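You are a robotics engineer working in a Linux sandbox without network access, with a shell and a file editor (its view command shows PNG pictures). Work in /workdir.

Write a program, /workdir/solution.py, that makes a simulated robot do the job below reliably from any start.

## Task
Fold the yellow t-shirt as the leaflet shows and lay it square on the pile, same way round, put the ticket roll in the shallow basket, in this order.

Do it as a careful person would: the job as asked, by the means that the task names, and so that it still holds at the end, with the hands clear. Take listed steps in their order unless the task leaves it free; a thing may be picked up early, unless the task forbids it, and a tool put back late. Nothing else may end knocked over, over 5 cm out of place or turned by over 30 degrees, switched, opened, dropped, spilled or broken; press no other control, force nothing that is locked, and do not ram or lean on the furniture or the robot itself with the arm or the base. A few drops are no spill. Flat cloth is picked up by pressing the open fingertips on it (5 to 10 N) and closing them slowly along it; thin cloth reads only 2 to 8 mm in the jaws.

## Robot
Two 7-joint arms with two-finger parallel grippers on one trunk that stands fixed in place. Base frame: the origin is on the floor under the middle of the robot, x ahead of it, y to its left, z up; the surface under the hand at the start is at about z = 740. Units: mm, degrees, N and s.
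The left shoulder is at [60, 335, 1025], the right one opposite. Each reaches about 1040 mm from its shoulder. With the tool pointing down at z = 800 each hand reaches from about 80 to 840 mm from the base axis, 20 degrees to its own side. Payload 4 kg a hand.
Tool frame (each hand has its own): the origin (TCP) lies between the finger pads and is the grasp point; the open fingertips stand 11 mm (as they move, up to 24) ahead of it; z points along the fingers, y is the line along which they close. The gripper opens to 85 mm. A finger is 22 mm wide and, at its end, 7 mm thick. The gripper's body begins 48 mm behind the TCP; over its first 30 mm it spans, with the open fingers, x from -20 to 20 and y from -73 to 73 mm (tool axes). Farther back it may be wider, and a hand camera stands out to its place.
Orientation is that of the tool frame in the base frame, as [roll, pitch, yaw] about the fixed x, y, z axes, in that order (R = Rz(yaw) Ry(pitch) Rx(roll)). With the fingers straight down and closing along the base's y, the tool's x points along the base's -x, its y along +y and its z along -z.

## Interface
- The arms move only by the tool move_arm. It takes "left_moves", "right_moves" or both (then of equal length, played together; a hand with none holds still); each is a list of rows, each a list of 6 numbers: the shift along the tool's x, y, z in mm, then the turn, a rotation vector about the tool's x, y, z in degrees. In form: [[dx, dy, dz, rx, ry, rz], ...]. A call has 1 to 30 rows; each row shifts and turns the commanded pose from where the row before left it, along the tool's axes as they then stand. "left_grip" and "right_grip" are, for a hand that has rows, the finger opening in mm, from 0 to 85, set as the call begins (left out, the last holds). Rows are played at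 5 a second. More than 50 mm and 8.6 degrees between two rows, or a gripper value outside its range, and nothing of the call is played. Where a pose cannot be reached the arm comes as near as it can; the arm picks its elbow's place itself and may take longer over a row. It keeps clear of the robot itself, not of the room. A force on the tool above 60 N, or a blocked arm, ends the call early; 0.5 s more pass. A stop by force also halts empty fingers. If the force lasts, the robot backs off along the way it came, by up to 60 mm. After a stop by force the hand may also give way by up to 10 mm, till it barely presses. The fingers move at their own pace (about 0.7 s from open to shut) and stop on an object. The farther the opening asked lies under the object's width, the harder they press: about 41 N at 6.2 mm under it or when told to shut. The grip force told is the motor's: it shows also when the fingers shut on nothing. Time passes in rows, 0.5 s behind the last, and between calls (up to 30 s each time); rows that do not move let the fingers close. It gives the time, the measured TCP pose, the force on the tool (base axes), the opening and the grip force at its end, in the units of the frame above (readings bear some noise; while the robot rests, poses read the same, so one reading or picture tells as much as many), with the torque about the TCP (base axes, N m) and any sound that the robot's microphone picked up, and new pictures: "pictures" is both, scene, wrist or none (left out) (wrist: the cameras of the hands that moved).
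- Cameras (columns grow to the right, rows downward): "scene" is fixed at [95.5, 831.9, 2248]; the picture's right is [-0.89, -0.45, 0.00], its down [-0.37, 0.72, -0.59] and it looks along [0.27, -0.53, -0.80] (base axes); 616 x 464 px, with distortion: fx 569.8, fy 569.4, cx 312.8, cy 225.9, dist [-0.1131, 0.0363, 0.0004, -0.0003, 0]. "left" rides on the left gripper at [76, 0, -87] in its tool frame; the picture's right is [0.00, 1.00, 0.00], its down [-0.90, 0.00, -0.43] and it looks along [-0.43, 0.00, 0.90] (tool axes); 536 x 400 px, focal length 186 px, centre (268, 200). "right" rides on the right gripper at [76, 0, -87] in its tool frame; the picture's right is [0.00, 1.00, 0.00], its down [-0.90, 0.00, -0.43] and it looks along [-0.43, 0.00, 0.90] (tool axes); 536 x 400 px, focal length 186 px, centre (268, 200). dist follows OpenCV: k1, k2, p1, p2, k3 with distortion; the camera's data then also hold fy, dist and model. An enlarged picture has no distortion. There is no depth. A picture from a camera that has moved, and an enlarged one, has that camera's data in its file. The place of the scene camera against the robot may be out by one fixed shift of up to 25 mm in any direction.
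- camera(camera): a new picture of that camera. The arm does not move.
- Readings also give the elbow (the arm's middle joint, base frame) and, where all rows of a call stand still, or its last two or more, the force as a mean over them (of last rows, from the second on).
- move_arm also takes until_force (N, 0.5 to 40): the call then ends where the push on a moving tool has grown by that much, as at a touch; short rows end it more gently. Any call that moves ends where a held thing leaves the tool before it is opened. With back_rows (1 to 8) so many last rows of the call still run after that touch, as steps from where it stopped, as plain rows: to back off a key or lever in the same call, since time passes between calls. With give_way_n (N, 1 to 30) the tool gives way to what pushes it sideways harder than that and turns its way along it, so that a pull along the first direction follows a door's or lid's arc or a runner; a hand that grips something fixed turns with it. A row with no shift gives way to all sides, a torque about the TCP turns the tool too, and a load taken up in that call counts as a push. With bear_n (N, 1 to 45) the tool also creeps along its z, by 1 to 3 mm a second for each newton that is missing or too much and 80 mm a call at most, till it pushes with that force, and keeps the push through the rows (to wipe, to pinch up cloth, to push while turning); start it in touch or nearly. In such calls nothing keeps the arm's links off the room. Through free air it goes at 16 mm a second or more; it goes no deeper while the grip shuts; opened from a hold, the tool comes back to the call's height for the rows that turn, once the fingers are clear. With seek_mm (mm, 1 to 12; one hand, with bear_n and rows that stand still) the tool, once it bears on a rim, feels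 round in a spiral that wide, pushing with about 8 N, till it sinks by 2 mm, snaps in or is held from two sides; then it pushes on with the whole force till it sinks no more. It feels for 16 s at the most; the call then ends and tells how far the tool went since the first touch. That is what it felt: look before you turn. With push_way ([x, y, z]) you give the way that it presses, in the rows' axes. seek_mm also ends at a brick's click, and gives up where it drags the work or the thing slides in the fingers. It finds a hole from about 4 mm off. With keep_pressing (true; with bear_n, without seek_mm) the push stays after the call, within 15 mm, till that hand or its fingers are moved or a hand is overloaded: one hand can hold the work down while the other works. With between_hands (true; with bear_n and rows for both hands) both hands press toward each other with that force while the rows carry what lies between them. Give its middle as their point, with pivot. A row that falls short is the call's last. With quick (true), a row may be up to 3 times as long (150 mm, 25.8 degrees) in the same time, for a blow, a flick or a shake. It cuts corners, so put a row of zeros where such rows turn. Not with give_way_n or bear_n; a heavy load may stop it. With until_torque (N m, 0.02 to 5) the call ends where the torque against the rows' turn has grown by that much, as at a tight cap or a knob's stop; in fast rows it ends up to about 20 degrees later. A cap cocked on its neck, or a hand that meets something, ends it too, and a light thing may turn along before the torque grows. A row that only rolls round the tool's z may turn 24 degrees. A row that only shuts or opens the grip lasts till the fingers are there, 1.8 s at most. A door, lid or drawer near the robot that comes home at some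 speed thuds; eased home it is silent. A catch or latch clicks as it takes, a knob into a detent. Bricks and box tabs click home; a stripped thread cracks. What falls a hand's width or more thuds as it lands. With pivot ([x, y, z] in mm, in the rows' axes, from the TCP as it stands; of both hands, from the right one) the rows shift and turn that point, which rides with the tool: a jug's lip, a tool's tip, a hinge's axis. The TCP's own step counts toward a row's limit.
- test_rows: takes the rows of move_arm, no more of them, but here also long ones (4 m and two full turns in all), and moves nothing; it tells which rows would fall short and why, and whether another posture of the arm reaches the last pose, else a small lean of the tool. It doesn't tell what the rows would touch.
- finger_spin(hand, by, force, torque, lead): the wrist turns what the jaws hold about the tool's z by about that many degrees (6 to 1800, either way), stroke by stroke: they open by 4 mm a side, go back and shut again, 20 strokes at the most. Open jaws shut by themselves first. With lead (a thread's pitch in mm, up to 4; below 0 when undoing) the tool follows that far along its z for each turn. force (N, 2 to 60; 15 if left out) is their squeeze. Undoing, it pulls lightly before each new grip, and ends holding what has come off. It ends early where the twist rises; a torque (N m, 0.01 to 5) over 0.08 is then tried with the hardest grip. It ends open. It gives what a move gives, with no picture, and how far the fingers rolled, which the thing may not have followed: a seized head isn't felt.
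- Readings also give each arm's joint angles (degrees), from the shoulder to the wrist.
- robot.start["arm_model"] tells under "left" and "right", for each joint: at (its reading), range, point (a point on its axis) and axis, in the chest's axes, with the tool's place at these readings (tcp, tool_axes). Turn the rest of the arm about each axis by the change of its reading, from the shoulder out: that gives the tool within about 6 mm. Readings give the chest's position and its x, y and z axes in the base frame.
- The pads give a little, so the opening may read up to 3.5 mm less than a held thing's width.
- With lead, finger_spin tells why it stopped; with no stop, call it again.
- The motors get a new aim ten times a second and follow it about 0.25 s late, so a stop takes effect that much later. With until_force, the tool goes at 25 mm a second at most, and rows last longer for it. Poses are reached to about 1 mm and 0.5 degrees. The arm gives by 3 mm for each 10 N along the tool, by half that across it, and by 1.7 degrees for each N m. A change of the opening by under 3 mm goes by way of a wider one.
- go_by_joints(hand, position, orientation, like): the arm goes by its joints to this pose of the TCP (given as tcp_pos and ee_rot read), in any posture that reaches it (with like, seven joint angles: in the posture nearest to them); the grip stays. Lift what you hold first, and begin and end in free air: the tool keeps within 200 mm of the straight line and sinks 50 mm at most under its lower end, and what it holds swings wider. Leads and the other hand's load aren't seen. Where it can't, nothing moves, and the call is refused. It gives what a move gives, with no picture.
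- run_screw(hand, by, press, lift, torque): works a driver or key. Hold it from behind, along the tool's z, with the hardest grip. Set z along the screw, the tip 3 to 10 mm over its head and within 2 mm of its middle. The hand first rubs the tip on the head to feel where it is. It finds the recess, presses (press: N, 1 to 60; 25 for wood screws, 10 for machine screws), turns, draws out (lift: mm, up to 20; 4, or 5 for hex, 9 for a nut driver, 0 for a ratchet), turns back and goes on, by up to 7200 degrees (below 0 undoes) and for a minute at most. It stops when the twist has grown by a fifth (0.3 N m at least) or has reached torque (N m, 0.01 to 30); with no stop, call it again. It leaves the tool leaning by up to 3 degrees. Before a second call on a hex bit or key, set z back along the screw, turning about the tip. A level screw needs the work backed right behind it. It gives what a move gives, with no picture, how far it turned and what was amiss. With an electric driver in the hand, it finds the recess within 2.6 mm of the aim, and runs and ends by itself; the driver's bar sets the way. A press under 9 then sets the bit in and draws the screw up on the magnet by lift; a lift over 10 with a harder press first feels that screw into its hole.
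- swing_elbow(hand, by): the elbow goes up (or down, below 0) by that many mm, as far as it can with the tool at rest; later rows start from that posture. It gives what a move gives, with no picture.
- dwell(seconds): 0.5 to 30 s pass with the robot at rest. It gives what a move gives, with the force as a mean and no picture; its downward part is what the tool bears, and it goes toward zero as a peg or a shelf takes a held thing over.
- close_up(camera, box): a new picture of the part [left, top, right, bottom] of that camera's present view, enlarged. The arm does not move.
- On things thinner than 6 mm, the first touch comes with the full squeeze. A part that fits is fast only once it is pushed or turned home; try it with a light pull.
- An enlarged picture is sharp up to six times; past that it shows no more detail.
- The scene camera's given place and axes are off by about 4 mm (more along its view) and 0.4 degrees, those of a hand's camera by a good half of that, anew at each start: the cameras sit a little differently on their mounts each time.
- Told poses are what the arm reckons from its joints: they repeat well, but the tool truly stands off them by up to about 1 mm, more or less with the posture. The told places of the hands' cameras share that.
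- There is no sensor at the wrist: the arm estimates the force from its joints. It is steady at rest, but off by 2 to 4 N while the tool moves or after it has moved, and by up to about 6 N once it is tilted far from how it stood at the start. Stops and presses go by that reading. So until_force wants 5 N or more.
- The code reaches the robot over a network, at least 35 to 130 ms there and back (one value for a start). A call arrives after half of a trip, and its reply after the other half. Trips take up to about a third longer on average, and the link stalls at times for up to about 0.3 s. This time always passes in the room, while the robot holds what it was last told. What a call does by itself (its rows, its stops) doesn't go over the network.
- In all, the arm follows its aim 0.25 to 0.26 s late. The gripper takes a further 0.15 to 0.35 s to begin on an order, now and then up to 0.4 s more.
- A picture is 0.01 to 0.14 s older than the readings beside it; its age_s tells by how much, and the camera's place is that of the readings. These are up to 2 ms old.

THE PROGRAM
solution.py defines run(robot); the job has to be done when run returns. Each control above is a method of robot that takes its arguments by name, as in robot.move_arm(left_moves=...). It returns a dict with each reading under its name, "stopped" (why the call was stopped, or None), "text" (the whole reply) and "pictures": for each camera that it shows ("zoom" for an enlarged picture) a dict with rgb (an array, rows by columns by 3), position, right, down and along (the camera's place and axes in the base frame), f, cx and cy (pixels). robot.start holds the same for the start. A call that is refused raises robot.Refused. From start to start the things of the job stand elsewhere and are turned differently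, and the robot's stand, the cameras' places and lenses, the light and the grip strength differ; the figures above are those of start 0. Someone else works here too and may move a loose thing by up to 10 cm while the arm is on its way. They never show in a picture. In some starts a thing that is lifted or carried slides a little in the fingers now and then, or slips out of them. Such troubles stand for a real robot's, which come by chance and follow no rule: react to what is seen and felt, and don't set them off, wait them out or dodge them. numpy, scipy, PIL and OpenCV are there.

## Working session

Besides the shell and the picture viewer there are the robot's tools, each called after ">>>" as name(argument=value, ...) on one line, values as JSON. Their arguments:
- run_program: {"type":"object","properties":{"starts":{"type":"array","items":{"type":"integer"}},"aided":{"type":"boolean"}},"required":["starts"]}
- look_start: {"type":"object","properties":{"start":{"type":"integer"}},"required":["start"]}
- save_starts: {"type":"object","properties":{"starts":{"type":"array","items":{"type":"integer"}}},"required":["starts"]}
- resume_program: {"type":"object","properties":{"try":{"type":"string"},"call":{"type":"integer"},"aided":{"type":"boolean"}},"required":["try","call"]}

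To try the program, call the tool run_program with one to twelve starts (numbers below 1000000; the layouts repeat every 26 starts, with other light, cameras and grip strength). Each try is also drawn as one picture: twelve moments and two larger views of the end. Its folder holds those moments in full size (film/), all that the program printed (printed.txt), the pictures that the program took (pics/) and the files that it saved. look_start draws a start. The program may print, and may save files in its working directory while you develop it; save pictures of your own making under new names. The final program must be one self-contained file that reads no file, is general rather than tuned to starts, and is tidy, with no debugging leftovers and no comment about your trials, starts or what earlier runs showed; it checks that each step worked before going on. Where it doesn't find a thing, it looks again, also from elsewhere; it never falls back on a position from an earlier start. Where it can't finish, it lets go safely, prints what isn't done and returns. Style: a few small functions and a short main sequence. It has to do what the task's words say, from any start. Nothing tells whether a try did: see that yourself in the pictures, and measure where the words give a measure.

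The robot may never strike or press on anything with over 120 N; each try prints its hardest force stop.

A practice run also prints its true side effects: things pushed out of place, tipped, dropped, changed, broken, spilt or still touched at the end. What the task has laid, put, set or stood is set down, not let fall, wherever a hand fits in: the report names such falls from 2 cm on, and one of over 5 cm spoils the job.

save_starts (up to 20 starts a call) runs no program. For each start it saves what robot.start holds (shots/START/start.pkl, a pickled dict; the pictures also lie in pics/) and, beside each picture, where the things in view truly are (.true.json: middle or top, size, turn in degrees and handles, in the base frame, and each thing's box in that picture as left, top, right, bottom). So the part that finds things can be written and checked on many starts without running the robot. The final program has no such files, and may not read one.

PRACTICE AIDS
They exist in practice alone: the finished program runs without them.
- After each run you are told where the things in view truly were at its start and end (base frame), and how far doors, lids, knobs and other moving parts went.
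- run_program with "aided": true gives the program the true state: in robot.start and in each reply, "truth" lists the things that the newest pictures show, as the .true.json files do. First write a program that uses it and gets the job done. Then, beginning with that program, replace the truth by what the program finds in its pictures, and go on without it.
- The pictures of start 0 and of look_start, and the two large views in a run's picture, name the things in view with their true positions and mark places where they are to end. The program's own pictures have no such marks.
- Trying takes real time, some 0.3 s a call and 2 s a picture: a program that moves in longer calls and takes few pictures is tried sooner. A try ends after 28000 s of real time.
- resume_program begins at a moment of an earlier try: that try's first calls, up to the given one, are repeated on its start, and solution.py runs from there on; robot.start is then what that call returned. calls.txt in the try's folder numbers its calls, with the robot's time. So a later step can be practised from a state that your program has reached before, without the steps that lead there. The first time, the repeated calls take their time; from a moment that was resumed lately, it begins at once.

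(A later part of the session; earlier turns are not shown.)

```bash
    The hands finish across the frame `end`; `end` may also be a function of their distance.
    """
    if not pinch(arms, spots):
        release(arms, HANDS)
        return
    middle, span, facing = line_of(arms)
    span -= 8
    if carry(arms, [abreast(middle, 110, span, facing)]):
        span = pull_taut(arms) if stretch else span
        end = end(span) if callable(end) else end
        stops = [abreast(to_table(end, (-way * back, 0)), height, span, end[2]) for back, height in laying(length, length + 20)]
        for stop in stops:
            lowest = 70 if min(sample(site.room, tip[:2]) for tip in stop.values()) < 22 else 0
            for tip in stop.values():
                tip[2] = max(tip[2], lowest)
        above = abreast((middle + site.centre) / 2, length + 25, span, end[2])
        if carry(arms, [above] + stops, turn=end[2] - facing):
            release(arms, HANDS, away=way * 8 * heading(end[2]))
            return
    lower(arms, site)


def by_hand(spots):
    return dict(zip(HANDS, sorted(spots, key=lambda spot: -spot[0][1])))


def on_rim(seen, point, outward, inset, within=35):
    """The point `inset` inside the cloth's rim, where it sticks out farthest near the given point."""
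    near = GRID[seen.cloth & (np.linalg.norm(GRID - point, axis=2) < within)]
    if len(near) < 20:
        return None
    local = to_frame(np.r_[point, outward], near)
    return near[np.argmax(local[:, 0] - local[:, 1] ** 2 / 150)] - inset * heading(outward)


def spot_on(site, seen, lie, point, outward, inset, closing):
    """Where to pinch a point of the shirt's rim and how to close, or None if it does not lie free."""
    point = np.array(point, float)
    here, out, across = to_table(lie[:3], creased(lie[3:], point + [(0, 0), 0.1 * heading(outward), 0.1 * heading(closing)]))
    found = on_rim(seen, here, angle_of(out - here), inset)
    if found is None or not site.can_pinch(found) or not lies_alone(lie, point - inset * heading(outward), 18):
        return None
    return found, angle_of(across - here)


def hem_spots(site, seen, lie):
    """The two hem corners, first the one that is on the left when the hem points away."""
    corners = [spot_on(site, seen, lie, (LENGTH, side * HALF_BODY), side * 45, 0, side * 90) for side in (1, -1)]
    if any(corner is None for corner in corners) or np.linalg.norm(corners[0][0] - corners[1][0]) < 200:
        return None
    return [(point - 21 * heading(outward) - 4 * heading(lie[2]), outward) for point, outward in corners]


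def shoulder_spots(site, seen, lie):
    """A free spot far out on the top edge on either side, and how far apart they are along the cloth."""
    spots, points = [], []
    for side in (1, -1):
        for across in (170, 190, 150, 210, 130, 110, 90):
            point = np.array([np.interp(across, HALF_OUTLINE[2:5, 1], HALF_OUTLINE[2:5, 0]), side * across])
            if spot := spot_on(site, seen, lie, point, side * 150, 10, side * 60):
                spots.append(spot)
                points.append(point)
                break
    return (spots, np.linalg.norm(points[0] - points[1])) if len(spots) == 2 else None


def far_ends(site, seen):
    """The two ends of the cloth that are farthest apart."""
    free = seen.cloth & (site.room > 12) & (GRID[..., 0] > site.edge + 8)
    hull = cv2.convexHull(GRID[free].astype(np.float32))[:, 0]
    ends = hull[list(np.unravel_index(np.argmax(cdist(hull, hull)), (len(hull),) * 2))]
    inward = [unit(GRID[free & (np.linalg.norm(GRID - end, axis=2) < 30)].mean(0) - end) for end in ends]
    return [(end + 14 * way, angle_of(way) + 90) for end, way in zip(ends, inward)]


def lay_by_hem(arms, site, spots, face_up):
    """Lay the shirt face down, hem away; if the arms would cross for that, give it a quarter turn toward it."""
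    left, right = spots[::-1] if face_up else spots
    facing = wrap(angle_of(left[0] - right[0]) - 90)
    if abs(facing) < 112:
        end = np.r_[to_table(site.spread, (LENGTH - 8, 0)), site.spread[2]]
        lift_and_lay(arms, site, {"left": left, "right": right}, LENGTH, end, 1)
    else:
        end = np.r_[site.edge + 215, site.centre[1] + 150, 85 * np.sign(wrap(facing + 180) + 1e-6)]
        lift_and_lay(arms, site, by_hand(spots), LENGTH, end, np.sign(end[2]))


def spread_out(arms, site):
    """Regrasp and lay the shirt until it lies flat and face down, collar toward the robot. Gives its frame."""
    for _ in range(9):
        seen = site.look(arms)
        silhouette = Silhouette(seen.cloth, seen.known)
        (flatness, flat), (match, lie) = silhouette.fit_open(), silhouette.fit_creased()
        face_up = seen.print_shown > 600
        note("spread", seen, flat=(flatness, flat), creased=(match, lie))  # DEV
        if flatness > 0.91 and not face_up and abs(wrap(flat[2] - site.spread[2])) < 25:
            return flat[:3]
        if flatness > match - 0.01:
            match, lie = flatness, flat
        if match > 0.78 and (spots := hem_spots(site, seen, lie)):
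            lay_by_hem(arms, site, spots, face_up)
        elif match > 0.78 and (found := shoulder_spots(site, seen, lie)):
            end = np.r_[to_table(site.spread, (55, 0)), site.spread[2]]
            lift_and_lay(arms, site, by_hand(found[0]), 360, end, -1, stretch=True)
        else:
            lift_and_lay(arms, site, by_hand(far_ends(site, seen)), 300,
                         lambda span: free_line(site, span, range(-30, 31, 5), range(20, 120, 10), 300), -1, stretch=True)
    raise Trouble("the shirt could not be spread out flat")


E
cat > src/70_fold.py <<'E'
# ---------------------------------------------------------------- folding
E
cat > src/90_main.py <<'E'
def run(robot):
    arms = Arms(robot)
    site = Site(arms)
    take_from_basket(arms, site)
    frame = spread_out(arms, site)
E
cat > src/99_dev.py <<'E'


# ================= development only
import os, pickle, time, sys, traceback
np.set_printoptions(precision=1, suppress=True, linewidth=200)
DEV = SimpleNamespace(n=0, t0=time.time(), site=None, k=0, maxlooks=99)
def log(*a): print(*a, file=open('log.txt', 'a'))
def show(name, seen, lines=(), pts=()):
    a, b = (seen.views + seen.views)[:2]; w = (a.seen * 1. + b.seen)[..., None]
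    im = ((a.rgb * 1. + b.rgb) / np.maximum(w, 1)).astype('u1')[:, :, ::-1]
    im = cv2.resize(np.clip(im * (170 / max(np.percentile(im[a.seen], 75), 1)), 0, 255).astype('u1'), None, fx=2, fy=2)
    P = lambda p: np.round(np.asarray(p) - ORIGIN + .5).astype(np.int32)
    for c in cv2.findContours(seen.cloth.astype('u1'), 0, 1)[0]: cv2.polylines(im, [c * 2], True, (0, 0, 0), 1)
    for l, c in lines: cv2.polylines(im, [P(l)], True, c, 1)
    for p in pts: cv2.circle(im, tuple(map(int, P(p))), 4, (255, 0, 255), -1)
    c = GRID[seen.cloth].mean(0); y = int(np.clip(c[1] + 1000, 330, 1670)); x = int(DEV.site.edge - 200)
    cv2.imwrite(name + '.png', im[y - 330:y + 330, x:x + 520].transpose(1, 0, 2)[::-1, ::-1])
def note(name, seen, **k):
    DEV.k += 1; n = f'n{DEV.n:03d}_{name}'; lines = []
    log('##', n, 'area', area(seen.cloth), 'print', seen.print_shown, {a: (round(b[0], 3), b[1]) if isinstance(b, tuple) else b for a, b in k.items()})
    for (a, b), c in zip(k.items(), [(0, 200, 0), (0, 0, 255), (255, 0, 0)]):
        if isinstance(b, tuple) and b[1] is not None: lines += [(l, c) for l in to_table(b[1][:3], layers(b[1][3:]))[:1 + (b[1][4] < 300)]]
        elif hasattr(b, 'frame'): lines.append((corners_of(b), c))
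    show(n, seen, lines)
    pickle.dump(dict(pictures=seen.pictures, k=k, site={a: getattr(DEV.site, a) for a in ('basket', 'pile', 'roll', 'edge', 'leaflet')}), open(n + '.pkl', 'wb'))
    if DEV.k >= DEV.maxlooks: raise StopIteration
_update = Site.update
def update(self):
    DEV.site = self; _update(self)
    log('## site', self.basket.frame, self.pile.frame, self.pile.size, self.roll and self.roll.frame, self.edge, self.leaflet, 'spread', self.spread)
Site.update = update
def load_site(f):
    d = pickle.load(open(f, 'rb')); s = Site.__new__(Site); s.__dict__.update(d['site']); s.update(); return s, d
def ticket(n):
    for i in range(99):
        try: os.mkdir(f'/tmp/tk_{n}_{i}'); return i
        except FileExistsError: pass
class Rec:
    def __init__(s, r): s.r = r; s.start = r.start; s.Refused = r.Refused
    def __getattr__(s, name):
        def f(**k):
            n = getattr(s.r, name)(**k); DEV.n += 1
            who = '>'.join(x.name for x in traceback.extract_stack()[-5:-1] if x.name not in ('move', 'run', 'picture', '<module>'))
            if name == 'move_arm':
                log(f"{DEV.n} [{time.time()-DEV.t0:.0f}|{n['clock']}] {who}", *[f"{h[0]}{np.round(n[h+'_tcp_pos']).astype(int)}{np.round(DEV.arms_measure(n, h)[3:]).astype(int)} F{np.round(n[h+'_ft_force']).astype(int)} w{n[h+'_grip_width']}" for h in HANDS if h + '_moves' in k], n['stopped'] or '',
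                    *['!! ' + l[:200] for l in n['text'].split('\n') if not l.startswith(('left_', 'right_', 'clock', 'chest')) and 'joints allow' not in l and l])
            for t in n.get('truth', []):
                if t['name'] == 'yellow t-shirt' and t['own_corners'] != getattr(DEV, 'tc', 0): DEV.tc = t['own_corners']; log('   truth', np.array(t['own_corners'], int).tolist(), t['neck'], t['lies_open'], t['top_z'])
            return n
        return f
def _measure(n, h):
    a = Arms.__new__(Arms); a.reply = n; return a.measured(h)
DEV.arms_measure = _measure
_run = run
def run(robot):
    try: (experiment if 'experiment' in globals() else _run)(Rec(robot))
    except StopIteration: pass
    except Exception: log(traceback.format_exc()); print(traceback.format_exc()[-400:])
E
cat > build.sh <<'E'
#!/bin/bash
# ./build.sh [exp.py]  -> dev build ; ./build.sh final -> clean build
cd /workdir
if [ "$1" = final ]; then cat src/[1-8]*.py src/90_main.py | grep -v '# DEV$' > solution.py
else cat src/*.py $1 > solution.py; fi
python3 -m py_compile solution.py
E
chmod +x build.sh
cat > dev/mock.py <<'E'
"""Kinematic mock: real arm model, ideal shirt drawn as flat polygons. usage: mock.py start [...]"""
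import sys,os,json,time; sys.path[:0]=['/workdir','/workdir/dev']
import numpy as np,cv2,kin,solution as S
from scipy.spatial.transform import Rotation as Rot
from scipy.spatial.distance import cdist
LAY={0:((460,148,-102),(451,-505,196),(785,-459),290,(654,-108,-10)),1:((486,384,-90),(489,-315,188),(735,-332),290,(750,60,6)),
5:((523,93,-121),(541,-553,210),(743,-547),340,(800,-200,0)),6:((629,359,-117),(582,-335,183),(780,-265),390,(844,78,12)),8:((540,227,-89),(481,-388,215),(705,-381),290,(756,-95,5)),
9:((459,107,-97),(458,-502,168),(563,-680),290,(750,-190,-10)),12:((627,152,-55),(570,-680,190),(779,-462),390,(860,-230,0)),15:((399,735,-106),(392,-100,188),(719,-46),240,(642,391,-5)),
17:((464,391,-108),(430,-425,180),(617,-170),290,(711,90,2)),18:((488,194,-112),(435,-590,184),(756,-443),290,(729,-166,2)),19:((481,459,-99),(464,-292,157),(748,-164),290,(713,166,16)),21:((454,466,-62),(441,-305,186),(634,-263),290,(672,111,2))}
def rect(f,a,b): return S.to_table(np.array(f,float),np.array([[1,1],[1,-1],[-1,-1],[-1,1]])*[a/2,b/2])
def disc(c,r): return np.array([c+r*S.heading(a) for a in range(0,360,20)])
class Mock(kin.Dry):
    def __init__(s,i):
        s.L=LAY[i]; s.shirt=None; s.gap=1e9; s.bad=[]; s.roll=np.array(s.L[2],float); s.extra=[]; super().__init__(i)
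        for h in S.HANDS: s.start['pictures'][h]=s.render(h)
    def read(s,text=''):
        d=super().read(text); pts=[]
        for h,a in s.arm.items():
            d[h+'_ft_force']=[0,0,0]
        if text: s.bad.append(text.strip()+f'@{S.DEV.n+1}')
        return d
    def move_arm(s,**k):
        hs=[h for h in S.HANDS if h+'_moves' in k]; n=len(k[hs[0]+'_moves']); assert 0<n<=30
        for h in hs:
            r=np.array(k[h+'_moves']); q=3 if k.get('quick') else 1; assert len(r)==n and np.linalg.norm(r[:,:3],axis=1).max()<=50*q and np.linalg.norm(r[:,3:],axis=1).max()<=8.6*q,(np.linalg.norm(r[:,:3],axis=1).max(),np.linalg.norm(r[:,3:],axis=1).max())
        json.dumps(k)
        for i in range(n):
            d=super().move_arm(**{**k,**{h+'_moves':k[h+'_moves'][i:i+1] for h in hs}}); s.t-=.7
            pts=[]
            for h,a in s.arm.items():
                p,R,P,_=a.fk(a.q); t=p+24*R[:,2]
                pts.append([t-b*R[:,2] for b in(15,70,130,200,270,334)]+[t-115*R[:,2]+75*R[:,0],t-185*R[:,2]+55*R[:,0]]+[P[5]+f*(P[3]-P[5]) for f in(.25,.5,.75,1)]+[P[3]+f*(P[1]-P[3]) for f in(.2,.4,.6)])
            g=(cdist(*pts)-S.GIRTH-S.GIRTH[:,None]).min()
            if g<s.gap: s.gap=g; s.gapat=S.DEV.n+1
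            if d['text']: break
            if 'until_force' in k and len(hs)==2 and np.linalg.norm(np.subtract(d['left_tcp_pos'],d['right_tcp_pos']))>s.taut: d['stopped']='force'; break
        s.t+=.7
        return d
    def render(s,h,box=None):
        a=s.arm[h]; p,R,_,_=a.fk(a.q); c=dict(position=p+R@[76,0,-87],right=R[:,1],down=R@[-.9025,0,-.4307],along=R@[-.4307,0,.9025],f=185.6,cx=268.,cy=200.)
        if box:
            assert box[2]>box[0]+8 and box[3]>box[1]+8
            k=min(536/(box[2]-box[0]),400/(box[3]-box[1])); c.update(f=185.6*k,cx=268+k*(268-(box[0]+box[2])/2),cy=200+k*(200-(box[1]+box[3])/2))
        im=np.full((400,536,3),80,'u1')
        def poly(P,z,col):
            d=np.c_[P,np.full(len(P),740+z)]-c['position']; w=np.maximum(d@c['along'],20)
            cv2.fillPoly(im,[(np.c_[d@c['right']/w*c['f']+c['cx']-.5,d@c['down']/w*c['f']+c['cy']-.5]*16).astype('i4')],col,shift=4)
        B,P,r,e,l=s.L; Y=(180,140,30); K=(200,90,120)
        for x in range(e+50,e+700,100):
            for y in range(int(P[1])-250,B[1]+200,100): poly(rect((x,y,0),100,100),0,(180,178,170))
        for y in(-133,0,133): poly(rect(np.r_[S.to_table(np.array(l,float),(44,y)),l[2]],60,50),68,Y)
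        poly(rect(B,236,206),60,(40,70,130)); poly(disc(s.roll,26),26,K)
        for f,z in [(P,36)]+s.extra:
            poly(rect(f,218,180),z,Y); poly(disc(S.to_table(np.array(f,float),(18,0)),30),z,K); poly(rect(np.r_[S.to_table(np.array(f,float),(65,0)),f[2]],30,8),z,(220,220,220))
        if s.shirt is None: poly(disc(np.array(B[:2]),65),20,Y); poly(disc(S.to_table(np.array(B,float),(-75,-12)),22),20,Y)
        else:
            for q in s.shirt: poly(q,4,Y)
        c['rgb']=im; return c
    def camera(s,camera): return {**s.read(),'pictures':{camera:s.render(camera)}}
    def close_up(s,camera,box): return {**s.read(),'pictures':{'zoom':s.render(camera,box)}}
os.makedirs('/tmp/mock',exist_ok=True); os.chdir('/tmp/mock')
orig={}
def after(name,fn):
    if not hasattr(S,name): return
    f=orig.setdefault(name,getattr(S,name))
    def g(*a,**k): r=f(*a,**k); fn(*a,**k); return r
    setattr(S,name,g)
for i in map(int,sys.argv[1:] or LAY):
    os.system('rm -f /tmp/mock/*'); m=Mock(i); S.DEV.n=S.DEV.k=0; m.stage=0; m.taut=490
    exec(open('/workdir/dev/mockhooks.py').read())
    t=time.process_time(); S.run(m); print(i,'calls',S.DEV.n,'time',round(m.t),'gap',round(m.gap),'@',m.gapat,m.bad,'spread',S.DEV.site.spread,'cpu',round(time.process_time()-t))
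E
cat > dev/mockhooks.py <<'E'
def h_trail(arms,site,hand):
    e=arms.pose[hand][:2]; d=S.unit(site.centre-e); m.shirt=[S.to_table(np.r_[e,S.angle_of(d)],[(-10,0),(100,70),(250,80),(400,0),(250,-60),(80,-50)])]
def h_lay(arms,site,*a,**k):
    mid,span,f=S.line_of(arms); m.stage+=1; m.taut=340
    if m.stage==1:
        a,b=np.array([424,-153.]),np.array([106,230.]); n=S.angle_of(b-a)-90; cr=(n,(a-S.MIDDLE)@S.heading(n)); th=f+180-n
        m.shirt=S.to_table(np.r_[mid,th],S.layers(cr)-(a+b)/2)
    elif m.stage==2: m.shirt=S.to_table(np.r_[mid,f],S.layers((180,140))-[70,0])
    else: m.frame=np.r_[mid-424*S.heading(f),f]; m.shirt=[S.to_table(m.frame,S.OUTLINE)]; m.out=S.OUTLINE.copy()
after('trail',h_trail); after('lift_and_lay',h_lay)
E
./build.sh && python3 dev/mock.py 1 && cut -c1-220 /tmp/mock/log.txt | tail -32
```

```text
1 calls 57 time 96 gap 153 @ 48 [] spread [292.    5.3   4. ] cpu 7
22 [2|32.0] g>trail>carry l[ 356 -189  779][-105    0   -9] F[0 0 0] w4 
23 [2|33.3] trail>release>grip l[ 356 -189  779][-105    0   -9] F[0 0 0] w45.0 
24 [2|34.6] g>trail>release l[ 356 -189  879][-105    0   -9] F[0 0 0] w45.0 
25 [3|38.3] spread_out>look l[ 436  190 1114][0 0 0] F[0 0 0] w85 r[ 436 -150 1114][0 0 0] F[0 0 0] w85 
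## n027_spread area 37780.0 print 0.0 {'flat': (0.416, array([121.3,  -5.2,  -6.6,   0. , 400. ])), 'creased': (0.573, array([361.9, -43.1, -22.4,  22.5,  11. ]))}
28 [3|41.6] g>lift_and_lay>pinch l[571 123 762][50  0  0] F[0 0 0] w36 r[ 358 -187  762][53  0  0] F[0 0 0] w36 
29 [3|43.3] lift_and_lay>pinch>grip l[571 123 762][50  0  0] F[0 0 0] w4 r[ 358 -187  762][53  0  0] F[0 0 0] w4 
30 [3|44.6] g>lift_and_lay>carry l[569 124 874][50  0 -9] F[0 0 0] w4 r[ 361 -187  874][53  0  9] F[0 0 0] w4 
31 [4|47.9] g>lift_and_lay>pull_taut l[604 175 874][50  0 -9] F[0 0 0] w4 r[ 326 -238  874][53  0  9] F[0 0 0] w4 force
32 [4|53.0] g>lift_and_lay>carry l[332 260 769][84  0 -9] F[0 0 0] w4 r[ 332 -209  769][87  0  9] F[0 0 0] w4 
33 [4|54.3] lift_and_lay>release>grip l[332 260 769][84  0 -9] F[0 0 0] w36.0 r[ 332 -209  769][87  0  9] F[0 0 0] w36.0 
34 [4|55.6] g>lift_and_lay>release l[324 260 869][84  0 -9] F[0 0 0] w36.0 r[ 324 -209  869][87  0  9] F[0 0 0] w36.0 
35 [4|58.7] spread_out>look l[ 436  190 1114][0 0 0] F[0 0 0] w85 r[ 436 -150 1114][0 0 0] F[0 0 0] w85 
## n037_spread area 96792.0 print 0.0 {'flat': (0.744, array([ 568.8,  150.3, -132.4,    0. ,  400. ])), 'creased': (0.991, array([ 552.4, -113.4, -219.4,   39.6,   67. ]))}
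38 [5|62.4] g>lift_and_lay>pinch l[602  64 762][-9  0  0] F[0 0 0] w36 r[ 390 -195  762][-69   0   0] F[0 0 0] w36 
39 [5|64.1] lift_and_lay>pinch>grip l[602  64 762][-9  0  0] F[0 0 0] w4 r[ 390 -195  762][-69   0   0] F[0 0 0] w4 
40 [5|65.4] g>lift_and_lay>carry l[600  64 874][-9  0 -9] F[0 0 0] w4 r[ 393 -195  874][-69   0   9] F[0 0 0] w4 
41 [5|66.3] g>lift_and_lay>pull_taut l[603  68 874][-9  0 -9] F[0 0 0] w4 r[ 390 -199  874][-69   0   9] F[0 0 0] w4 force
42 [5|72.4] g>lift_and_lay>carry l[336 165 769][34  0 -9] F[0 0 0] w4 r[ 358 -147  769][-26   0   9] F[0 0 0] w4 
43 [5|73.7] lift_and_lay>release>grip l[336 165 769][34  0 -9] F[0 0 0] w36.0 r[ 358 -147  769][-26   0   9] F[0 0 0] w36.0 
44 [5|75.0] g>lift_and_lay>release l[328 165 869][34  0 -9] F[0 0 0] w36.0 r[ 350 -148  869][-26   0   9] F[0 0 0] w36.0 
45 [5|76.9] spread_out>look l[ 436  190 1114][0 0 0] F[0 0 0] w85 r[ 436 -150 1114][0 0 0] F[0 0 0] w85 
## n047_spread area 121864.0 print 0.0 {'flat': (0.891, array([267.9,   4. ,   4.1,   0. , 400. ])), 'creased': (0.986, array([ 267.9,    3.3, -356. ,  180. ,  138. ]))}
48 [6|80.2] g>lift_and_lay>pinch l[677 165 762][4 0 0] F[0 0 0] w36 r[697 -97 762][4 0 0] F[0 0 0] w36 
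49 [6|81.9] lift_and_lay>pinch>grip l[677 165 762][4 0 0] F[0 0 0] w4 r[697 -97 762][4 0 0] F[0 0 0] w4 
50 [6|83.2] g>lift_and_lay>carry l[678 165 874][ 4  0 -9] F[0 0 0] w4 r[696 -97 874][4 0 9] F[0 0 0] w4 
51 [6|89.9] g>lift_and_lay>carry l[652 162 803][ 4  0 -9] F[0 0 0] w4 r[ 670 -100  803][4 0 9] F[0 0 0] w4 
52 [6|91.0] g>lift_and_lay>carry l[698 165 769][ 4  0 -9] F[0 0 0] w4 r[716 -97 769][4 0 9] F[0 0 0] w4 
53 [6|92.3] lift_and_lay>release>grip l[698 165 769][ 4  0 -9] F[0 0 0] w36.0 r[716 -97 769][4 0 9] F[0 0 0] w36.0 
54 [7|93.6] g>lift_and_lay>release l[706 166 869][ 4  0 -9] F[0 0 0] w36.0 r[724 -96 869][4 0 9] F[0 0 0] w36.0 
55 [7|96.1] spread_out>look l[ 436  190 1114][0 0 0] F[0 0 0] w85 r[ 436 -150 1114][0 0 0] F[0 0 0] w85 
## n057_spread area 137484.0 print 0.0 {'flat': (0.985, array([291.2,   5.6,   4. ,   0. , 400. ])), 'creased': (0.985, array([292.8,   2.5,   4.6,  -0.6, 212. ]))}
```

```bash
cd /workdir && cat build.sh && wc -l src/*.py && cat src/10_head.py src/20_arms.py
```

```text
#!/bin/bash
# ./build.sh [exp.py]  -> dev build ; ./build.sh final -> clean build
cd /workdir
if [ "$1" = final ]; then cat src/[1-8]*.py src/90_main.py | grep -v '# DEV$' > solution.py
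else cat src/*.py $1 > solution.py; fi
python3 -m py_compile solution.py
   46 src/10_head.py
  142 src/20_arms.py
  147 src/30_plan.py
   92 src/40_shirt.py
   95 src/50_site.py
  224 src/60_spread.py
    1 src/70_fold.py
    5 src/90_main.py
   58 src/99_dev.py
  810 total
"""Fold the yellow t-shirt as the leaflet shows, lay it on the pile, then put the ticket roll in the basket.

Lengths are in mm and angles in degrees. Pictures are redrawn as plans of the table, seen from above.
"""
from itertools import combinations
from types import SimpleNamespace

import cv2
import numpy as np
from scipy.spatial.distance import cdist
from scipy.spatial.transform import Rotation

TABLE = 740.0
HANDS = ("left", "right")
SIDE = {"left": 1, "right": -1}


class Trouble(Exception):
    """The job cannot go on."""


def unit(vector):
    return np.asarray(vector, float) / max(np.linalg.norm(vector), 1e-9)


def heading(angle):
    return np.array([np.cos(np.radians(angle)), np.sin(np.radians(angle))])


def angle_of(vector):
    return np.degrees(np.arctan2(vector[1], vector[0]))


def wrap(angle, period=360):
    return (angle + period / 2) % period - period / 2


def to_table(frame, points):
    """Table coordinates of points given as (along, across) in a frame (x, y, angle)."""
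    return frame[:2] + np.asarray(points, float) @ [heading(frame[2]), heading(frame[2] + 90)]


def to_frame(frame, points):
    return (np.asarray(points, float) - frame[:2]) @ np.transpose([heading(frame[2]), heading(frame[2] + 90)])


# ---------------------------------------------------------------- the arms
# A pose is (x, y, z, yaw, lean x, lean y): the shut fingertips, with z counted from the table,
# the way the camera side faces, and how far the fingers lean from straight down toward x and y.

SHOULDER = {hand: np.array([60, 335 * SIDE[hand], 1025 - TABLE]) for hand in HANDS}
UPPER_ARM, FOREARM, WRIST_TO_TIP, TCP_TO_TIP = 421, 314, 334, 24
LEANS = np.array([(x, y) for x in range(-66, 67, 3) for y in range(-66, 67, 3) if x * x + y * y < 67 ** 2], float)
GIRTH = np.array([22, 50, 55, 48, 48, 48, 30, 38, 45, 45, 45, 52, 50, 50, 50])


def rotation(poses):
    poses = np.asarray(poses, float)
    zero = 0 * poses[..., 3]
    lean = Rotation.from_rotvec(np.stack([poses[..., 5], -poses[..., 4], zero], -1), degrees=True)
    return lean * Rotation.from_euler("xyz", np.stack([zero + 180, zero, poses[..., 3]], -1), degrees=True)


def arm_shape(hand, poses):
    """For each pose, whether the arm reaches it with its elbow up, and points along the arm (see GIRTH)."""
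    axes = rotation(poses).as_matrix()
    tip, side, along, shoulder = poses[:, :3], axes[..., 0], axes[..., 2], SHOULDER[hand]
    wrist = tip - WRIST_TO_TIP * along
    span = np.linalg.norm(wrist - shoulder, axis=1, keepdims=True)
    out = (wrist - shoulder) / span
    up = ([0, 0, 1] - out * out[:, 2:]) / np.sqrt(1.0001 - out[:, 2:] ** 2)
    ahead = (span ** 2 + UPPER_ARM ** 2 - FOREARM ** 2) / (2 * span)
    elbow = shoulder + ahead * out + np.sqrt(np.maximum(UPPER_ARM ** 2 - ahead ** 2, 0)) * up
    forearm = (wrist - elbow) / FOREARM
    bend = np.sum(forearm * along, 1)
    twist = np.sum(forearm * side, 1) / np.sqrt(1.0001 - np.minimum(bend ** 2, 1))
    reached = ((span[:, 0] > 265) & (span[:, 0] < 708) & (bend > -0.28) & (twist > -0.85) & (out[:, 2] < 0.93)
               & (wrist[:, 0] > 110) & (abs(poses[:, 3] - angle_of(out.T)) < 165))
    points = ([tip - back * along for back in (15, 70, 130, 200, 270, WRIST_TO_TIP)]
              + [tip - 115 * along + 75 * side, tip - 185 * along + 55 * side]
              + [wrist + part * (elbow - wrist) for part in (0.25, 0.5, 0.75, 1)]
              + [elbow + part * (shoulder - elbow) for part in (0.2, 0.4, 0.6)])
    return reached, np.stack(points, 1)


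def options(hand, tip, yaw, lean=(0, 0), swivel=0, level=False):
    """Reachable poses at a point, the nearest to the wished yaw and lean first, with their cost and arm points.

    Level poses keep both fingertips at one height, as a pinch needs, and may face either way round.
    """
    turns = np.arange(-swivel, swivel + 1, 15)
    if level:
        rows = [(facing + turn, *tilt * heading(facing + turn), 0.6 * abs(turn) + 0.05 * abs(facing))
                for facing in wrap(yaw, 180) + np.array([-180, 0, 180]) for turn in turns for tilt in range(-54, 55, 3)]
    else:
        rows = np.vstack([np.c_[np.full(len(LEANS), yaw + turn), LEANS, np.full(len(LEANS), abs(turn))] for turn in turns])
    poses = np.c_[np.tile(tip, (len(rows), 1)), np.array(rows)[:, :3]]
    cost = np.array(rows)[:, 3] + np.linalg.norm(poses[:, 4:] - lean, axis=1)
    reached, points = arm_shape(hand, poses)
    order = np.flatnonzero(reached)[np.argsort(cost[reached], kind="stable")]
    if not len(order):
        raise Trouble(f"the {hand} hand cannot reach {np.round(tip)}")
    order = np.r_[order[:15], order[15:400:5]]
    return poses[order], cost[order], points[order]


def choose(choices):
    """One pose for each hand out of its options: the best that keep the arms clear of each other."""
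    if len(choices) == 1:
        return {hand: poses[0] for hand, (poses, _, _) in choices.items()}
    (poses_l, cost_l, points_l), (poses_r, cost_r, points_r) = choices["left"], choices["right"]
    gaps = cdist(points_l.reshape(-1, 3), points_r.reshape(-1, 3)).reshape(len(poses_l), len(GIRTH), len(poses_r), -1)
    gap = (gaps - GIRTH - GIRTH[:, None, None]).min((1, 3))
    left, right = np.unravel_index(np.argmin(cost_l[:, None] + cost_r + 3 * np.maximum(35 - gap, 0)), gap.shape)
    return {"left": poses_l[left], "right": poses_r[right]}


def pose_at(hand, tip, yaw, **wishes):
    return choose({hand: options(hand, tip, yaw, **wishes)})


def shifted(poses, x=0, y=0, z=0):
    return {hand: pose + [x, y, z, 0, 0, 0] for hand, pose in poses.items()}


class Arms:
    """Moves the hands through poses and takes pictures with their cameras."""

    def __init__(self, robot):
        self.robot, self.reply = robot, robot.start
        self.pose = {hand: self.measured(hand) for hand in HANDS}

    def measured(self, hand):
        turn = Rotation.from_euler("xyz", self.reply[hand + "_ee_rot"], degrees=True)
        along = turn.apply([0, 0, 1])
        tip = np.array(self.reply[hand + "_tcp_pos"]) + TCP_TO_TIP * along - [0, 0, TABLE]
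        pose = np.array([*tip, 0, *unit(along[:2]) * np.degrees(np.arccos(np.clip(-along[2], -1, 1)))])
        yaw = -angle_of((rotation(pose).inv() * turn).apply([1, 0, 0]))
        wound = angle_of(tip - SHOULDER[hand]) - SIDE[hand] * self.reply[hand + "_joint angles"][6]
        pose[3] = wound + wrap(yaw - wound)
        return pose

    def width(self, hand):
        return self.reply[hand + "_grip_width"]

    def move(self, *stops, step=45, **settings):
        """Go in straight lines through the stops, each {hand: pose}. False if the hands did not get there."""
        path = {hand: [self.pose[hand]] for hand in HANDS if any(hand in stop for stop in stops)}
        for stop in stops:
            change = {hand: stop.get(hand, poses[-1]) - poses[-1] for hand, poses in path.items()}
            count = max(int(max(np.linalg.norm(c[:3]) / step, np.linalg.norm(c[3:]) / 7.4)) + 1 for c in change.values())
            for hand, poses in path.items():
                poses += [poses[-1] + change[hand] * (i + 1) / count for i in range(count)]
        rows = {hand: self.rows(np.array(poses)) for hand, poses in path.items()}
        for first in range(0, max(map(len, rows.values())), 30):
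            self.reply = self.robot.move_arm(**{f"{hand}_moves": rows[hand][first:first + 30] for hand in rows}, **settings)
            self.pose.update({hand: poses[:first + 31][-1] for hand, poses in path.items()})
            if self.reply["stopped"] or any(abs(self.measured(hand) - self.pose[hand]).max() > 12 for hand in path) \
                    or "out of reach" in self.reply["text"]:
                self.pose.update({hand: self.measured(hand) for hand in path})
                return False
        return True

    @staticmethod
    def rows(poses):
        turns = rotation(poses)
        steps = np.diff(poses[:, :3] - turns.apply([0, 0, TCP_TO_TIP]), axis=0)
        return np.c_[turns[:-1].inv().apply(steps), (turns[:-1].inv() * turns[1:]).as_rotvec(degrees=True)].tolist()

    def grip(self, hands, width, rows=5):
        creep = [shifted({hand: self.pose[hand] for hand in hands}, z=0.02 * (i + 1)) for i in range(rows)]
        return self.move(*creep, **{hand + "_grip": float(width) for hand in hands})

    def picture(self, hand, region=None):
        """A picture from a hand's camera, enlarged to the given points of the table if there are any."""
        if region is None:
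            return self.robot.camera(camera=hand)["pictures"][hand]
        first = self.robot.start["pictures"][hand]
        began = Rotation.from_euler("xyz", self.robot.start[hand + "_ee_rot"], degrees=True)
        turn = rotation(self.pose[hand])
        in_tool = turn.inv().apply(np.c_[region, np.zeros(len(region))] - self.pose[hand][:3]) + [0, 0, TCP_TO_TIP]
        rays = began.apply(in_tool) + self.robot.start[hand + "_tcp_pos"] - first["position"]
        pixels = rays @ np.transpose([first["right"], first["down"]]) / np.maximum(rays @ first["along"], 1)[:, None]
        pixels = np.clip(pixels * first["f"] + [first["cx"], first["cy"]], 0, [first["rgb"].shape[1], 228])
        box = [int(value) for value in (*pixels.min(0), *pixels.max(0))]
        return self.robot.close_up(camera=hand, box=box)["pictures"]["zoom"]
```

```bash
cd /workdir && cat src/30_plan.py src/40_shirt.py
```

```text
# ---------------------------------------------------------------- plans of the table

CELL = 2.0
ORIGIN = np.array([150.0, -1000.0])
GRID = ORIGIN + CELL * np.stack(np.meshgrid(np.arange(450), np.arange(1000)), -1)
FINGERS_IN_VIEW = 0.13


def project(picture, points):
    """Pixel columns and rows of points; -1 for those behind the camera or behind the fingers."""
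    axes = np.transpose([picture["right"], picture["down"], picture["along"]])
    x, y, depth = np.moveaxis((points - picture["position"]) @ axes, -1, 0)
    seen = (depth > 1) & (y < FINGERS_IN_VIEW * depth)
    scale = picture["f"] / np.maximum(depth, 1)
    return np.where(seen, [x * scale + picture["cx"] - 0.5, y * scale + picture["cy"] - 0.5], -1).astype(np.float32)


def plan(picture, height):
    """The picture redrawn on the level plane at this height over the table, sorted by colour."""
    points = np.dstack([GRID, np.full(GRID.shape[:2], TABLE + height)])
    smooth = cv2.GaussianBlur(np.ascontiguousarray(picture["rgb"]), (0, 0), 0.7)
    columns, rows = project(picture, points)
    seen = (columns >= 0) & (columns <= smooth.shape[1] - 1) & (rows >= 0) & (rows <= smooth.shape[0] - 1)
    rgb = cv2.remap(smooth, columns, rows, cv2.INTER_LINEAR) * seen[..., None]
    red, green, blue = np.moveaxis(rgb.astype(np.float32), -1, 0)
    return SimpleNamespace(
        rgb=rgb, seen=seen,
        yellow=(blue < 0.62 * green - 2) & (green > 0.58 * red) & (red > 0.9 * green),
        blue=(blue > 1.3 * red + 4) & (blue > 1.15 * green),
        pink=(red > 1.35 * green + 5) & (blue > 0.95 * green) & (green > 0.2 * red))


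def cells(points):
    return np.round((np.asarray(points) - ORIGIN) / CELL).astype(np.int32)


def sample(image, points):
    index = np.clip(cells(points), 0, np.array(image.shape[1::-1]) - 1)
    return image[index[..., 1], index[..., 0]]


def draw(polygon):
    return cv2.fillPoly(np.zeros(GRID.shape[:2], np.uint8), [cells(polygon)], 1) > 0


def distance_to(mask):
    return CELL * cv2.distanceTransform((~mask).astype(np.uint8), cv2.DIST_L2, 5)


def grow(mask, by):
    return distance_to(mask) <= by if by >= 0 else distance_to(~mask) > -by


def area(mask):
    return np.count_nonzero(mask) * CELL ** 2


def blobs(mask, least):
    """The patches of a mask with their holes filled, largest first."""
    contours, _ = cv2.findContours(mask.astype(np.uint8), cv2.RETR_EXTERNAL, cv2.CHAIN_APPROX_SIMPLE)
    large = [c for c in contours if cv2.contourArea(c) * CELL ** 2 >= least]
    return [draw(ORIGIN + CELL * c[:, 0]) for c in sorted(large, key=cv2.contourArea, reverse=True)]


def box_round(mask):
    """The smallest rectangle round a mask: its frame, along the longer side, and its size."""
    centre, size, angle = cv2.minAreaRect(GRID[mask].astype(np.float32))
    return SimpleNamespace(frame=np.array([*centre, wrap(angle + 90 * (size[0] < size[1]), 180)]),
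                           size=np.array([max(size), min(size)]) + CELL / 2)


def corners_of(box, margin=0):
    return to_table(box.frame, (box.size / 2 + margin) * [[1, 1], [1, -1], [-1, -1], [-1, 1]])


# ---------------------------------------------------------------- the things on the table

BASKET_SIZE, BASKET_HEIGHT, BASKET_FLOOR = np.array([236, 206]), 60, 4
PILE_SIZE, PILE_HEIGHT = np.array([220, 182]), 42
ROLL_WIDTH, ROLL_HEIGHT = 52, 30
ICON_HEIGHT, ICON_PITCH, ICON_TO_FOOT = 68, 133, 44


def find_basket(picture):
    view = plan(picture, BASKET_HEIGHT)
    for blob in blobs(grow(grow(view.blue | view.yellow, 4), -4), 30000):
        if area(blob & view.blue) > 12000:
            box = box_round(grow(grow(blob & view.blue, -2), 2))
            if np.all(abs(box.size - BASKET_SIZE - 15) < 35) and area(blob) > 0.8 * box.size.prod():
                return box
    return None


def find_pile(picture):
    """The pile, with its frame pointing from the collar to the fold, as the lollipop's stick does."""
    view = plan(picture, PILE_HEIGHT - 6)
    for blob in blobs(grow(grow(view.yellow, 4), -4), 28000):
        box = box_round(blob)
        if np.all(abs(box.size - PILE_SIZE - 6) < 22) and area(blob & view.pink) > 200:
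            printed = grow(blob, -8) & ~view.yellow
            stick = GRID[printed] - GRID[blob & view.pink].mean(0)
            stick = stick[np.linalg.norm(stick, axis=1) > 42].sum(0)
            box.frame[2] += 180 * (stick @ heading(box.frame[2]) <= 0)
            return box
    return None


def find_roll(picture):
    view = plan(picture, ROLL_HEIGHT - 4)
    for blob in blobs(view.pink, 1100):
        box = box_round(blob)
        if 36 < box.size[1] < 64 and box.size[0] < 90 and area(blob & view.pink) > 0.5 * box.size.prod():
            around = view.rgb[grow(blob, 16) & ~grow(blob, 6)].astype(float)
            if around.max(1).min() > 0 and np.mean(around.min(1) > 0.6 * around.max(1)) > 0.5:
                return box
    return None


def find_leaflet(picture):
    """The frame of the leaflet's foot, pointing into the leaflet, from its lower row of drawings."""
    marks = [GRID[blob].mean(0) for blob in blobs(plan(picture, ICON_HEIGHT).yellow, 1200) if area(blob) < 9000]
    for right, middle, left in combinations(sorted(marks, key=lambda mark: mark[1]), 3):
        if abs(np.linalg.norm(left - right) - 2 * ICON_PITCH) < 20 and np.linalg.norm(left + right - 2 * middle) < 30:
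            angle = angle_of(left - right) - 90
            return np.array([*((left + middle + right) / 3 - ICON_TO_FOOT * heading(angle)), angle])
    return None


def find_edge(picture, y):
    """The x of the table's front edge: where the darker floor gives way to the table top."""
    view = plan(picture, 0)
    rows = abs(GRID[:, 0, 1] - y) < 100
    light = np.log(np.median(view.rgb[rows, :, 0], axis=0) + 1.0)
    seen = view.seen[rows].all(0)
    step = (light[4:] - light[:-4]) * (seen[4:] & seen[:-4] & (GRID[0, 4:, 0] < 520))
    edges = np.flatnonzero(step > 0.18)
    return GRID[0, edges[-1], 0] + 2 * CELL if len(edges) else None


def find_lobes(cloth):
    """The ends that stick out of a heap, largest first: the middle of each and the way it points."""
    core = grow(grow(cloth, -45), 45)
    centre = GRID[cloth].mean(0)
    middles = [GRID[lobe].mean(0) for lobe in blobs(cloth & ~grow(core, 5), 150)]
    return [(middle, angle_of(middle - centre)) for middle in middles] + [(centre, 0.0)]


# ---------------------------------------------------------------- the shirt's shape
# Points of the shirt are (along, across), from the middle of the collar toward the hem.

LENGTH, HALF_BODY = 424, 153
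HALF_OUTLINE = np.array([(15, 0), (11, 32), (0, 55), (44, 138), (106, 230), (188, 190), (182, 152), (LENGTH, HALF_BODY)])
CORNERS = np.vstack([HALF_OUTLINE, HALF_OUTLINE[::-1] * [1, -1]])
OUTLINE = np.vstack([np.linspace(a, b, int(np.linalg.norm(b - a) // 18) + 1, endpoint=False)
                     for a, b in zip(CORNERS, CORNERS[1:])])
MIDDLE = np.array([210.0, 0.0])
NO_CREASE = (0, 400)


def beyond(crease, points):
    """How far points lie past a crease (angle of its normal, distance from the shirt's middle)."""
    return ((np.asarray(points) - MIDDLE) @ heading(crease[0]) - crease[1])[..., None]


def creased(crease, points):
    return points - 2 * np.maximum(beyond(crease, points), 0) * heading(crease[0])


def layers(crease):
    """The outlines of the main part and of the flap of a shirt that is doubled over at a crease."""
    past, normal = beyond(crease, OUTLINE), heading(crease[0])
    return np.array([OUTLINE - np.maximum(past, 0) * normal, OUTLINE - (past + np.maximum(past, 0)) * normal])


class Silhouette:
    """Fits lies of the shirt to the cloth seen. A lie is (x, y, angle, crease angle, crease distance)."""

    def __init__(self, cloth, known):
        self.points = GRID[cloth]
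        low = np.maximum(cells(self.points.min(0) - 120), 0)
        high = cells(self.points.max(0) + 120)
        window = np.s_[low[1]:high[1]:2, low[0]:high[0]:2]
        self.origin = GRID[low[1], low[0]]
        self.cloth = np.ascontiguousarray(cloth[window], np.uint8)
        self.bare = np.ascontiguousarray((known & ~cloth)[window], np.uint8)
        self.count = cv2.countNonZero(self.cloth)

    def match(self, lie):
        drawn = np.zeros_like(self.cloth)
        for layer in ((to_table(lie[:3], layers(lie[3:])) - self.origin) * (8 / CELL)).astype(np.int32):
            cv2.fillPoly(drawn, [layer], 1, shift=4)
        covered, wrong = cv2.countNonZero(drawn & self.cloth), cv2.countNonZero(drawn & self.bare)
        return covered / (self.count + 0.85 * wrong + 0.15 * (cv2.countNonZero(drawn) - covered))

    def refine(self, lie, free=5):
        """Climb to the best match, changing the first `free` numbers of the lie."""
        lie, best = np.array(lie, float), self.match(np.array(lie, float))
        for size in (16, 8, 4, 2, 1):
            improved = True
            while improved:
                improved = False
                for change in np.vstack([np.eye(5)[:free], -np.eye(5)[:free]]) * size * [1, 1, 0.3, 0.3, 1]:
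                    trial = lie + change
                    trial[:2] += MIDDLE[0] * (heading(lie[2]) - heading(trial[2]))
                    if (score := self.match(trial)) > best:
                        lie, best, improved = trial, score, True
        return best, lie

    def best_of(self, guesses, count, free):
        ranked = sorted(guesses, key=self.match, reverse=True)
        return max((self.refine(lie, free) for lie in ranked[:count]), key=lambda fit: fit[0])

    def fit_open(self):
        centre = self.points.mean(0)
        return self.best_of([np.r_[centre - MIDDLE[0] * heading(a), a, NO_CREASE] for a in range(-180, 180, 10)], 4, 3)

    def fit_creased(self):
        """The best lie with one crease, which is sought along the longest straight sides of the cloth."""
        hull = cv2.approxPolyDP(cv2.convexHull(self.points.astype(np.float32)), 14, True)[:, 0]
        sides = sorted(zip(hull, np.roll(hull, -1, 0)), key=lambda side: -np.linalg.norm(side[1] - side[0]))
        guesses = []
        for outward in [angle_of(b - a) - 90 for a, b in sides[:3]]:
            seen = to_frame(np.r_[0, 0, outward], hull)
            for crease in [(angle, distance) for angle in range(0, 360, 6) for distance in range(0, 200, 15)]:
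                shape = to_frame(np.r_[0, 0, crease[0]], np.vstack(layers(crease)))
                shape = shape[np.r_[beyond(crease, OUTLINE) <= 0, beyond(crease, OUTLINE) > 0][:, 0]]
                if np.all(abs(np.ptp(shape, axis=0) - np.ptp(seen, axis=0)) < [45, 90]):
                    offset = [seen[:, 0].max() - shape[:, 0].max(),
                              (seen[:, 1].max() + seen[:, 1].min() - shape[:, 1].max() - shape[:, 1].min()) / 2]
                    guesses.append(np.r_[to_table(np.r_[0, 0, outward], offset), outward - crease[0], crease])
        return self.best_of(guesses, 10, 5) if guesses else (0, None)


def lies_alone(lie, point, margin):
    """Whether no other part of the shirt is over or under this point of it."""
    other = layers(lie[3:])[0 if beyond(lie[3:], point) > 0 else 1].astype(np.float32)
    return cv2.contourArea(other) < 500 or cv2.pointPolygonTest(other, tuple(creased(lie[3:], point)), True) < -margin
```

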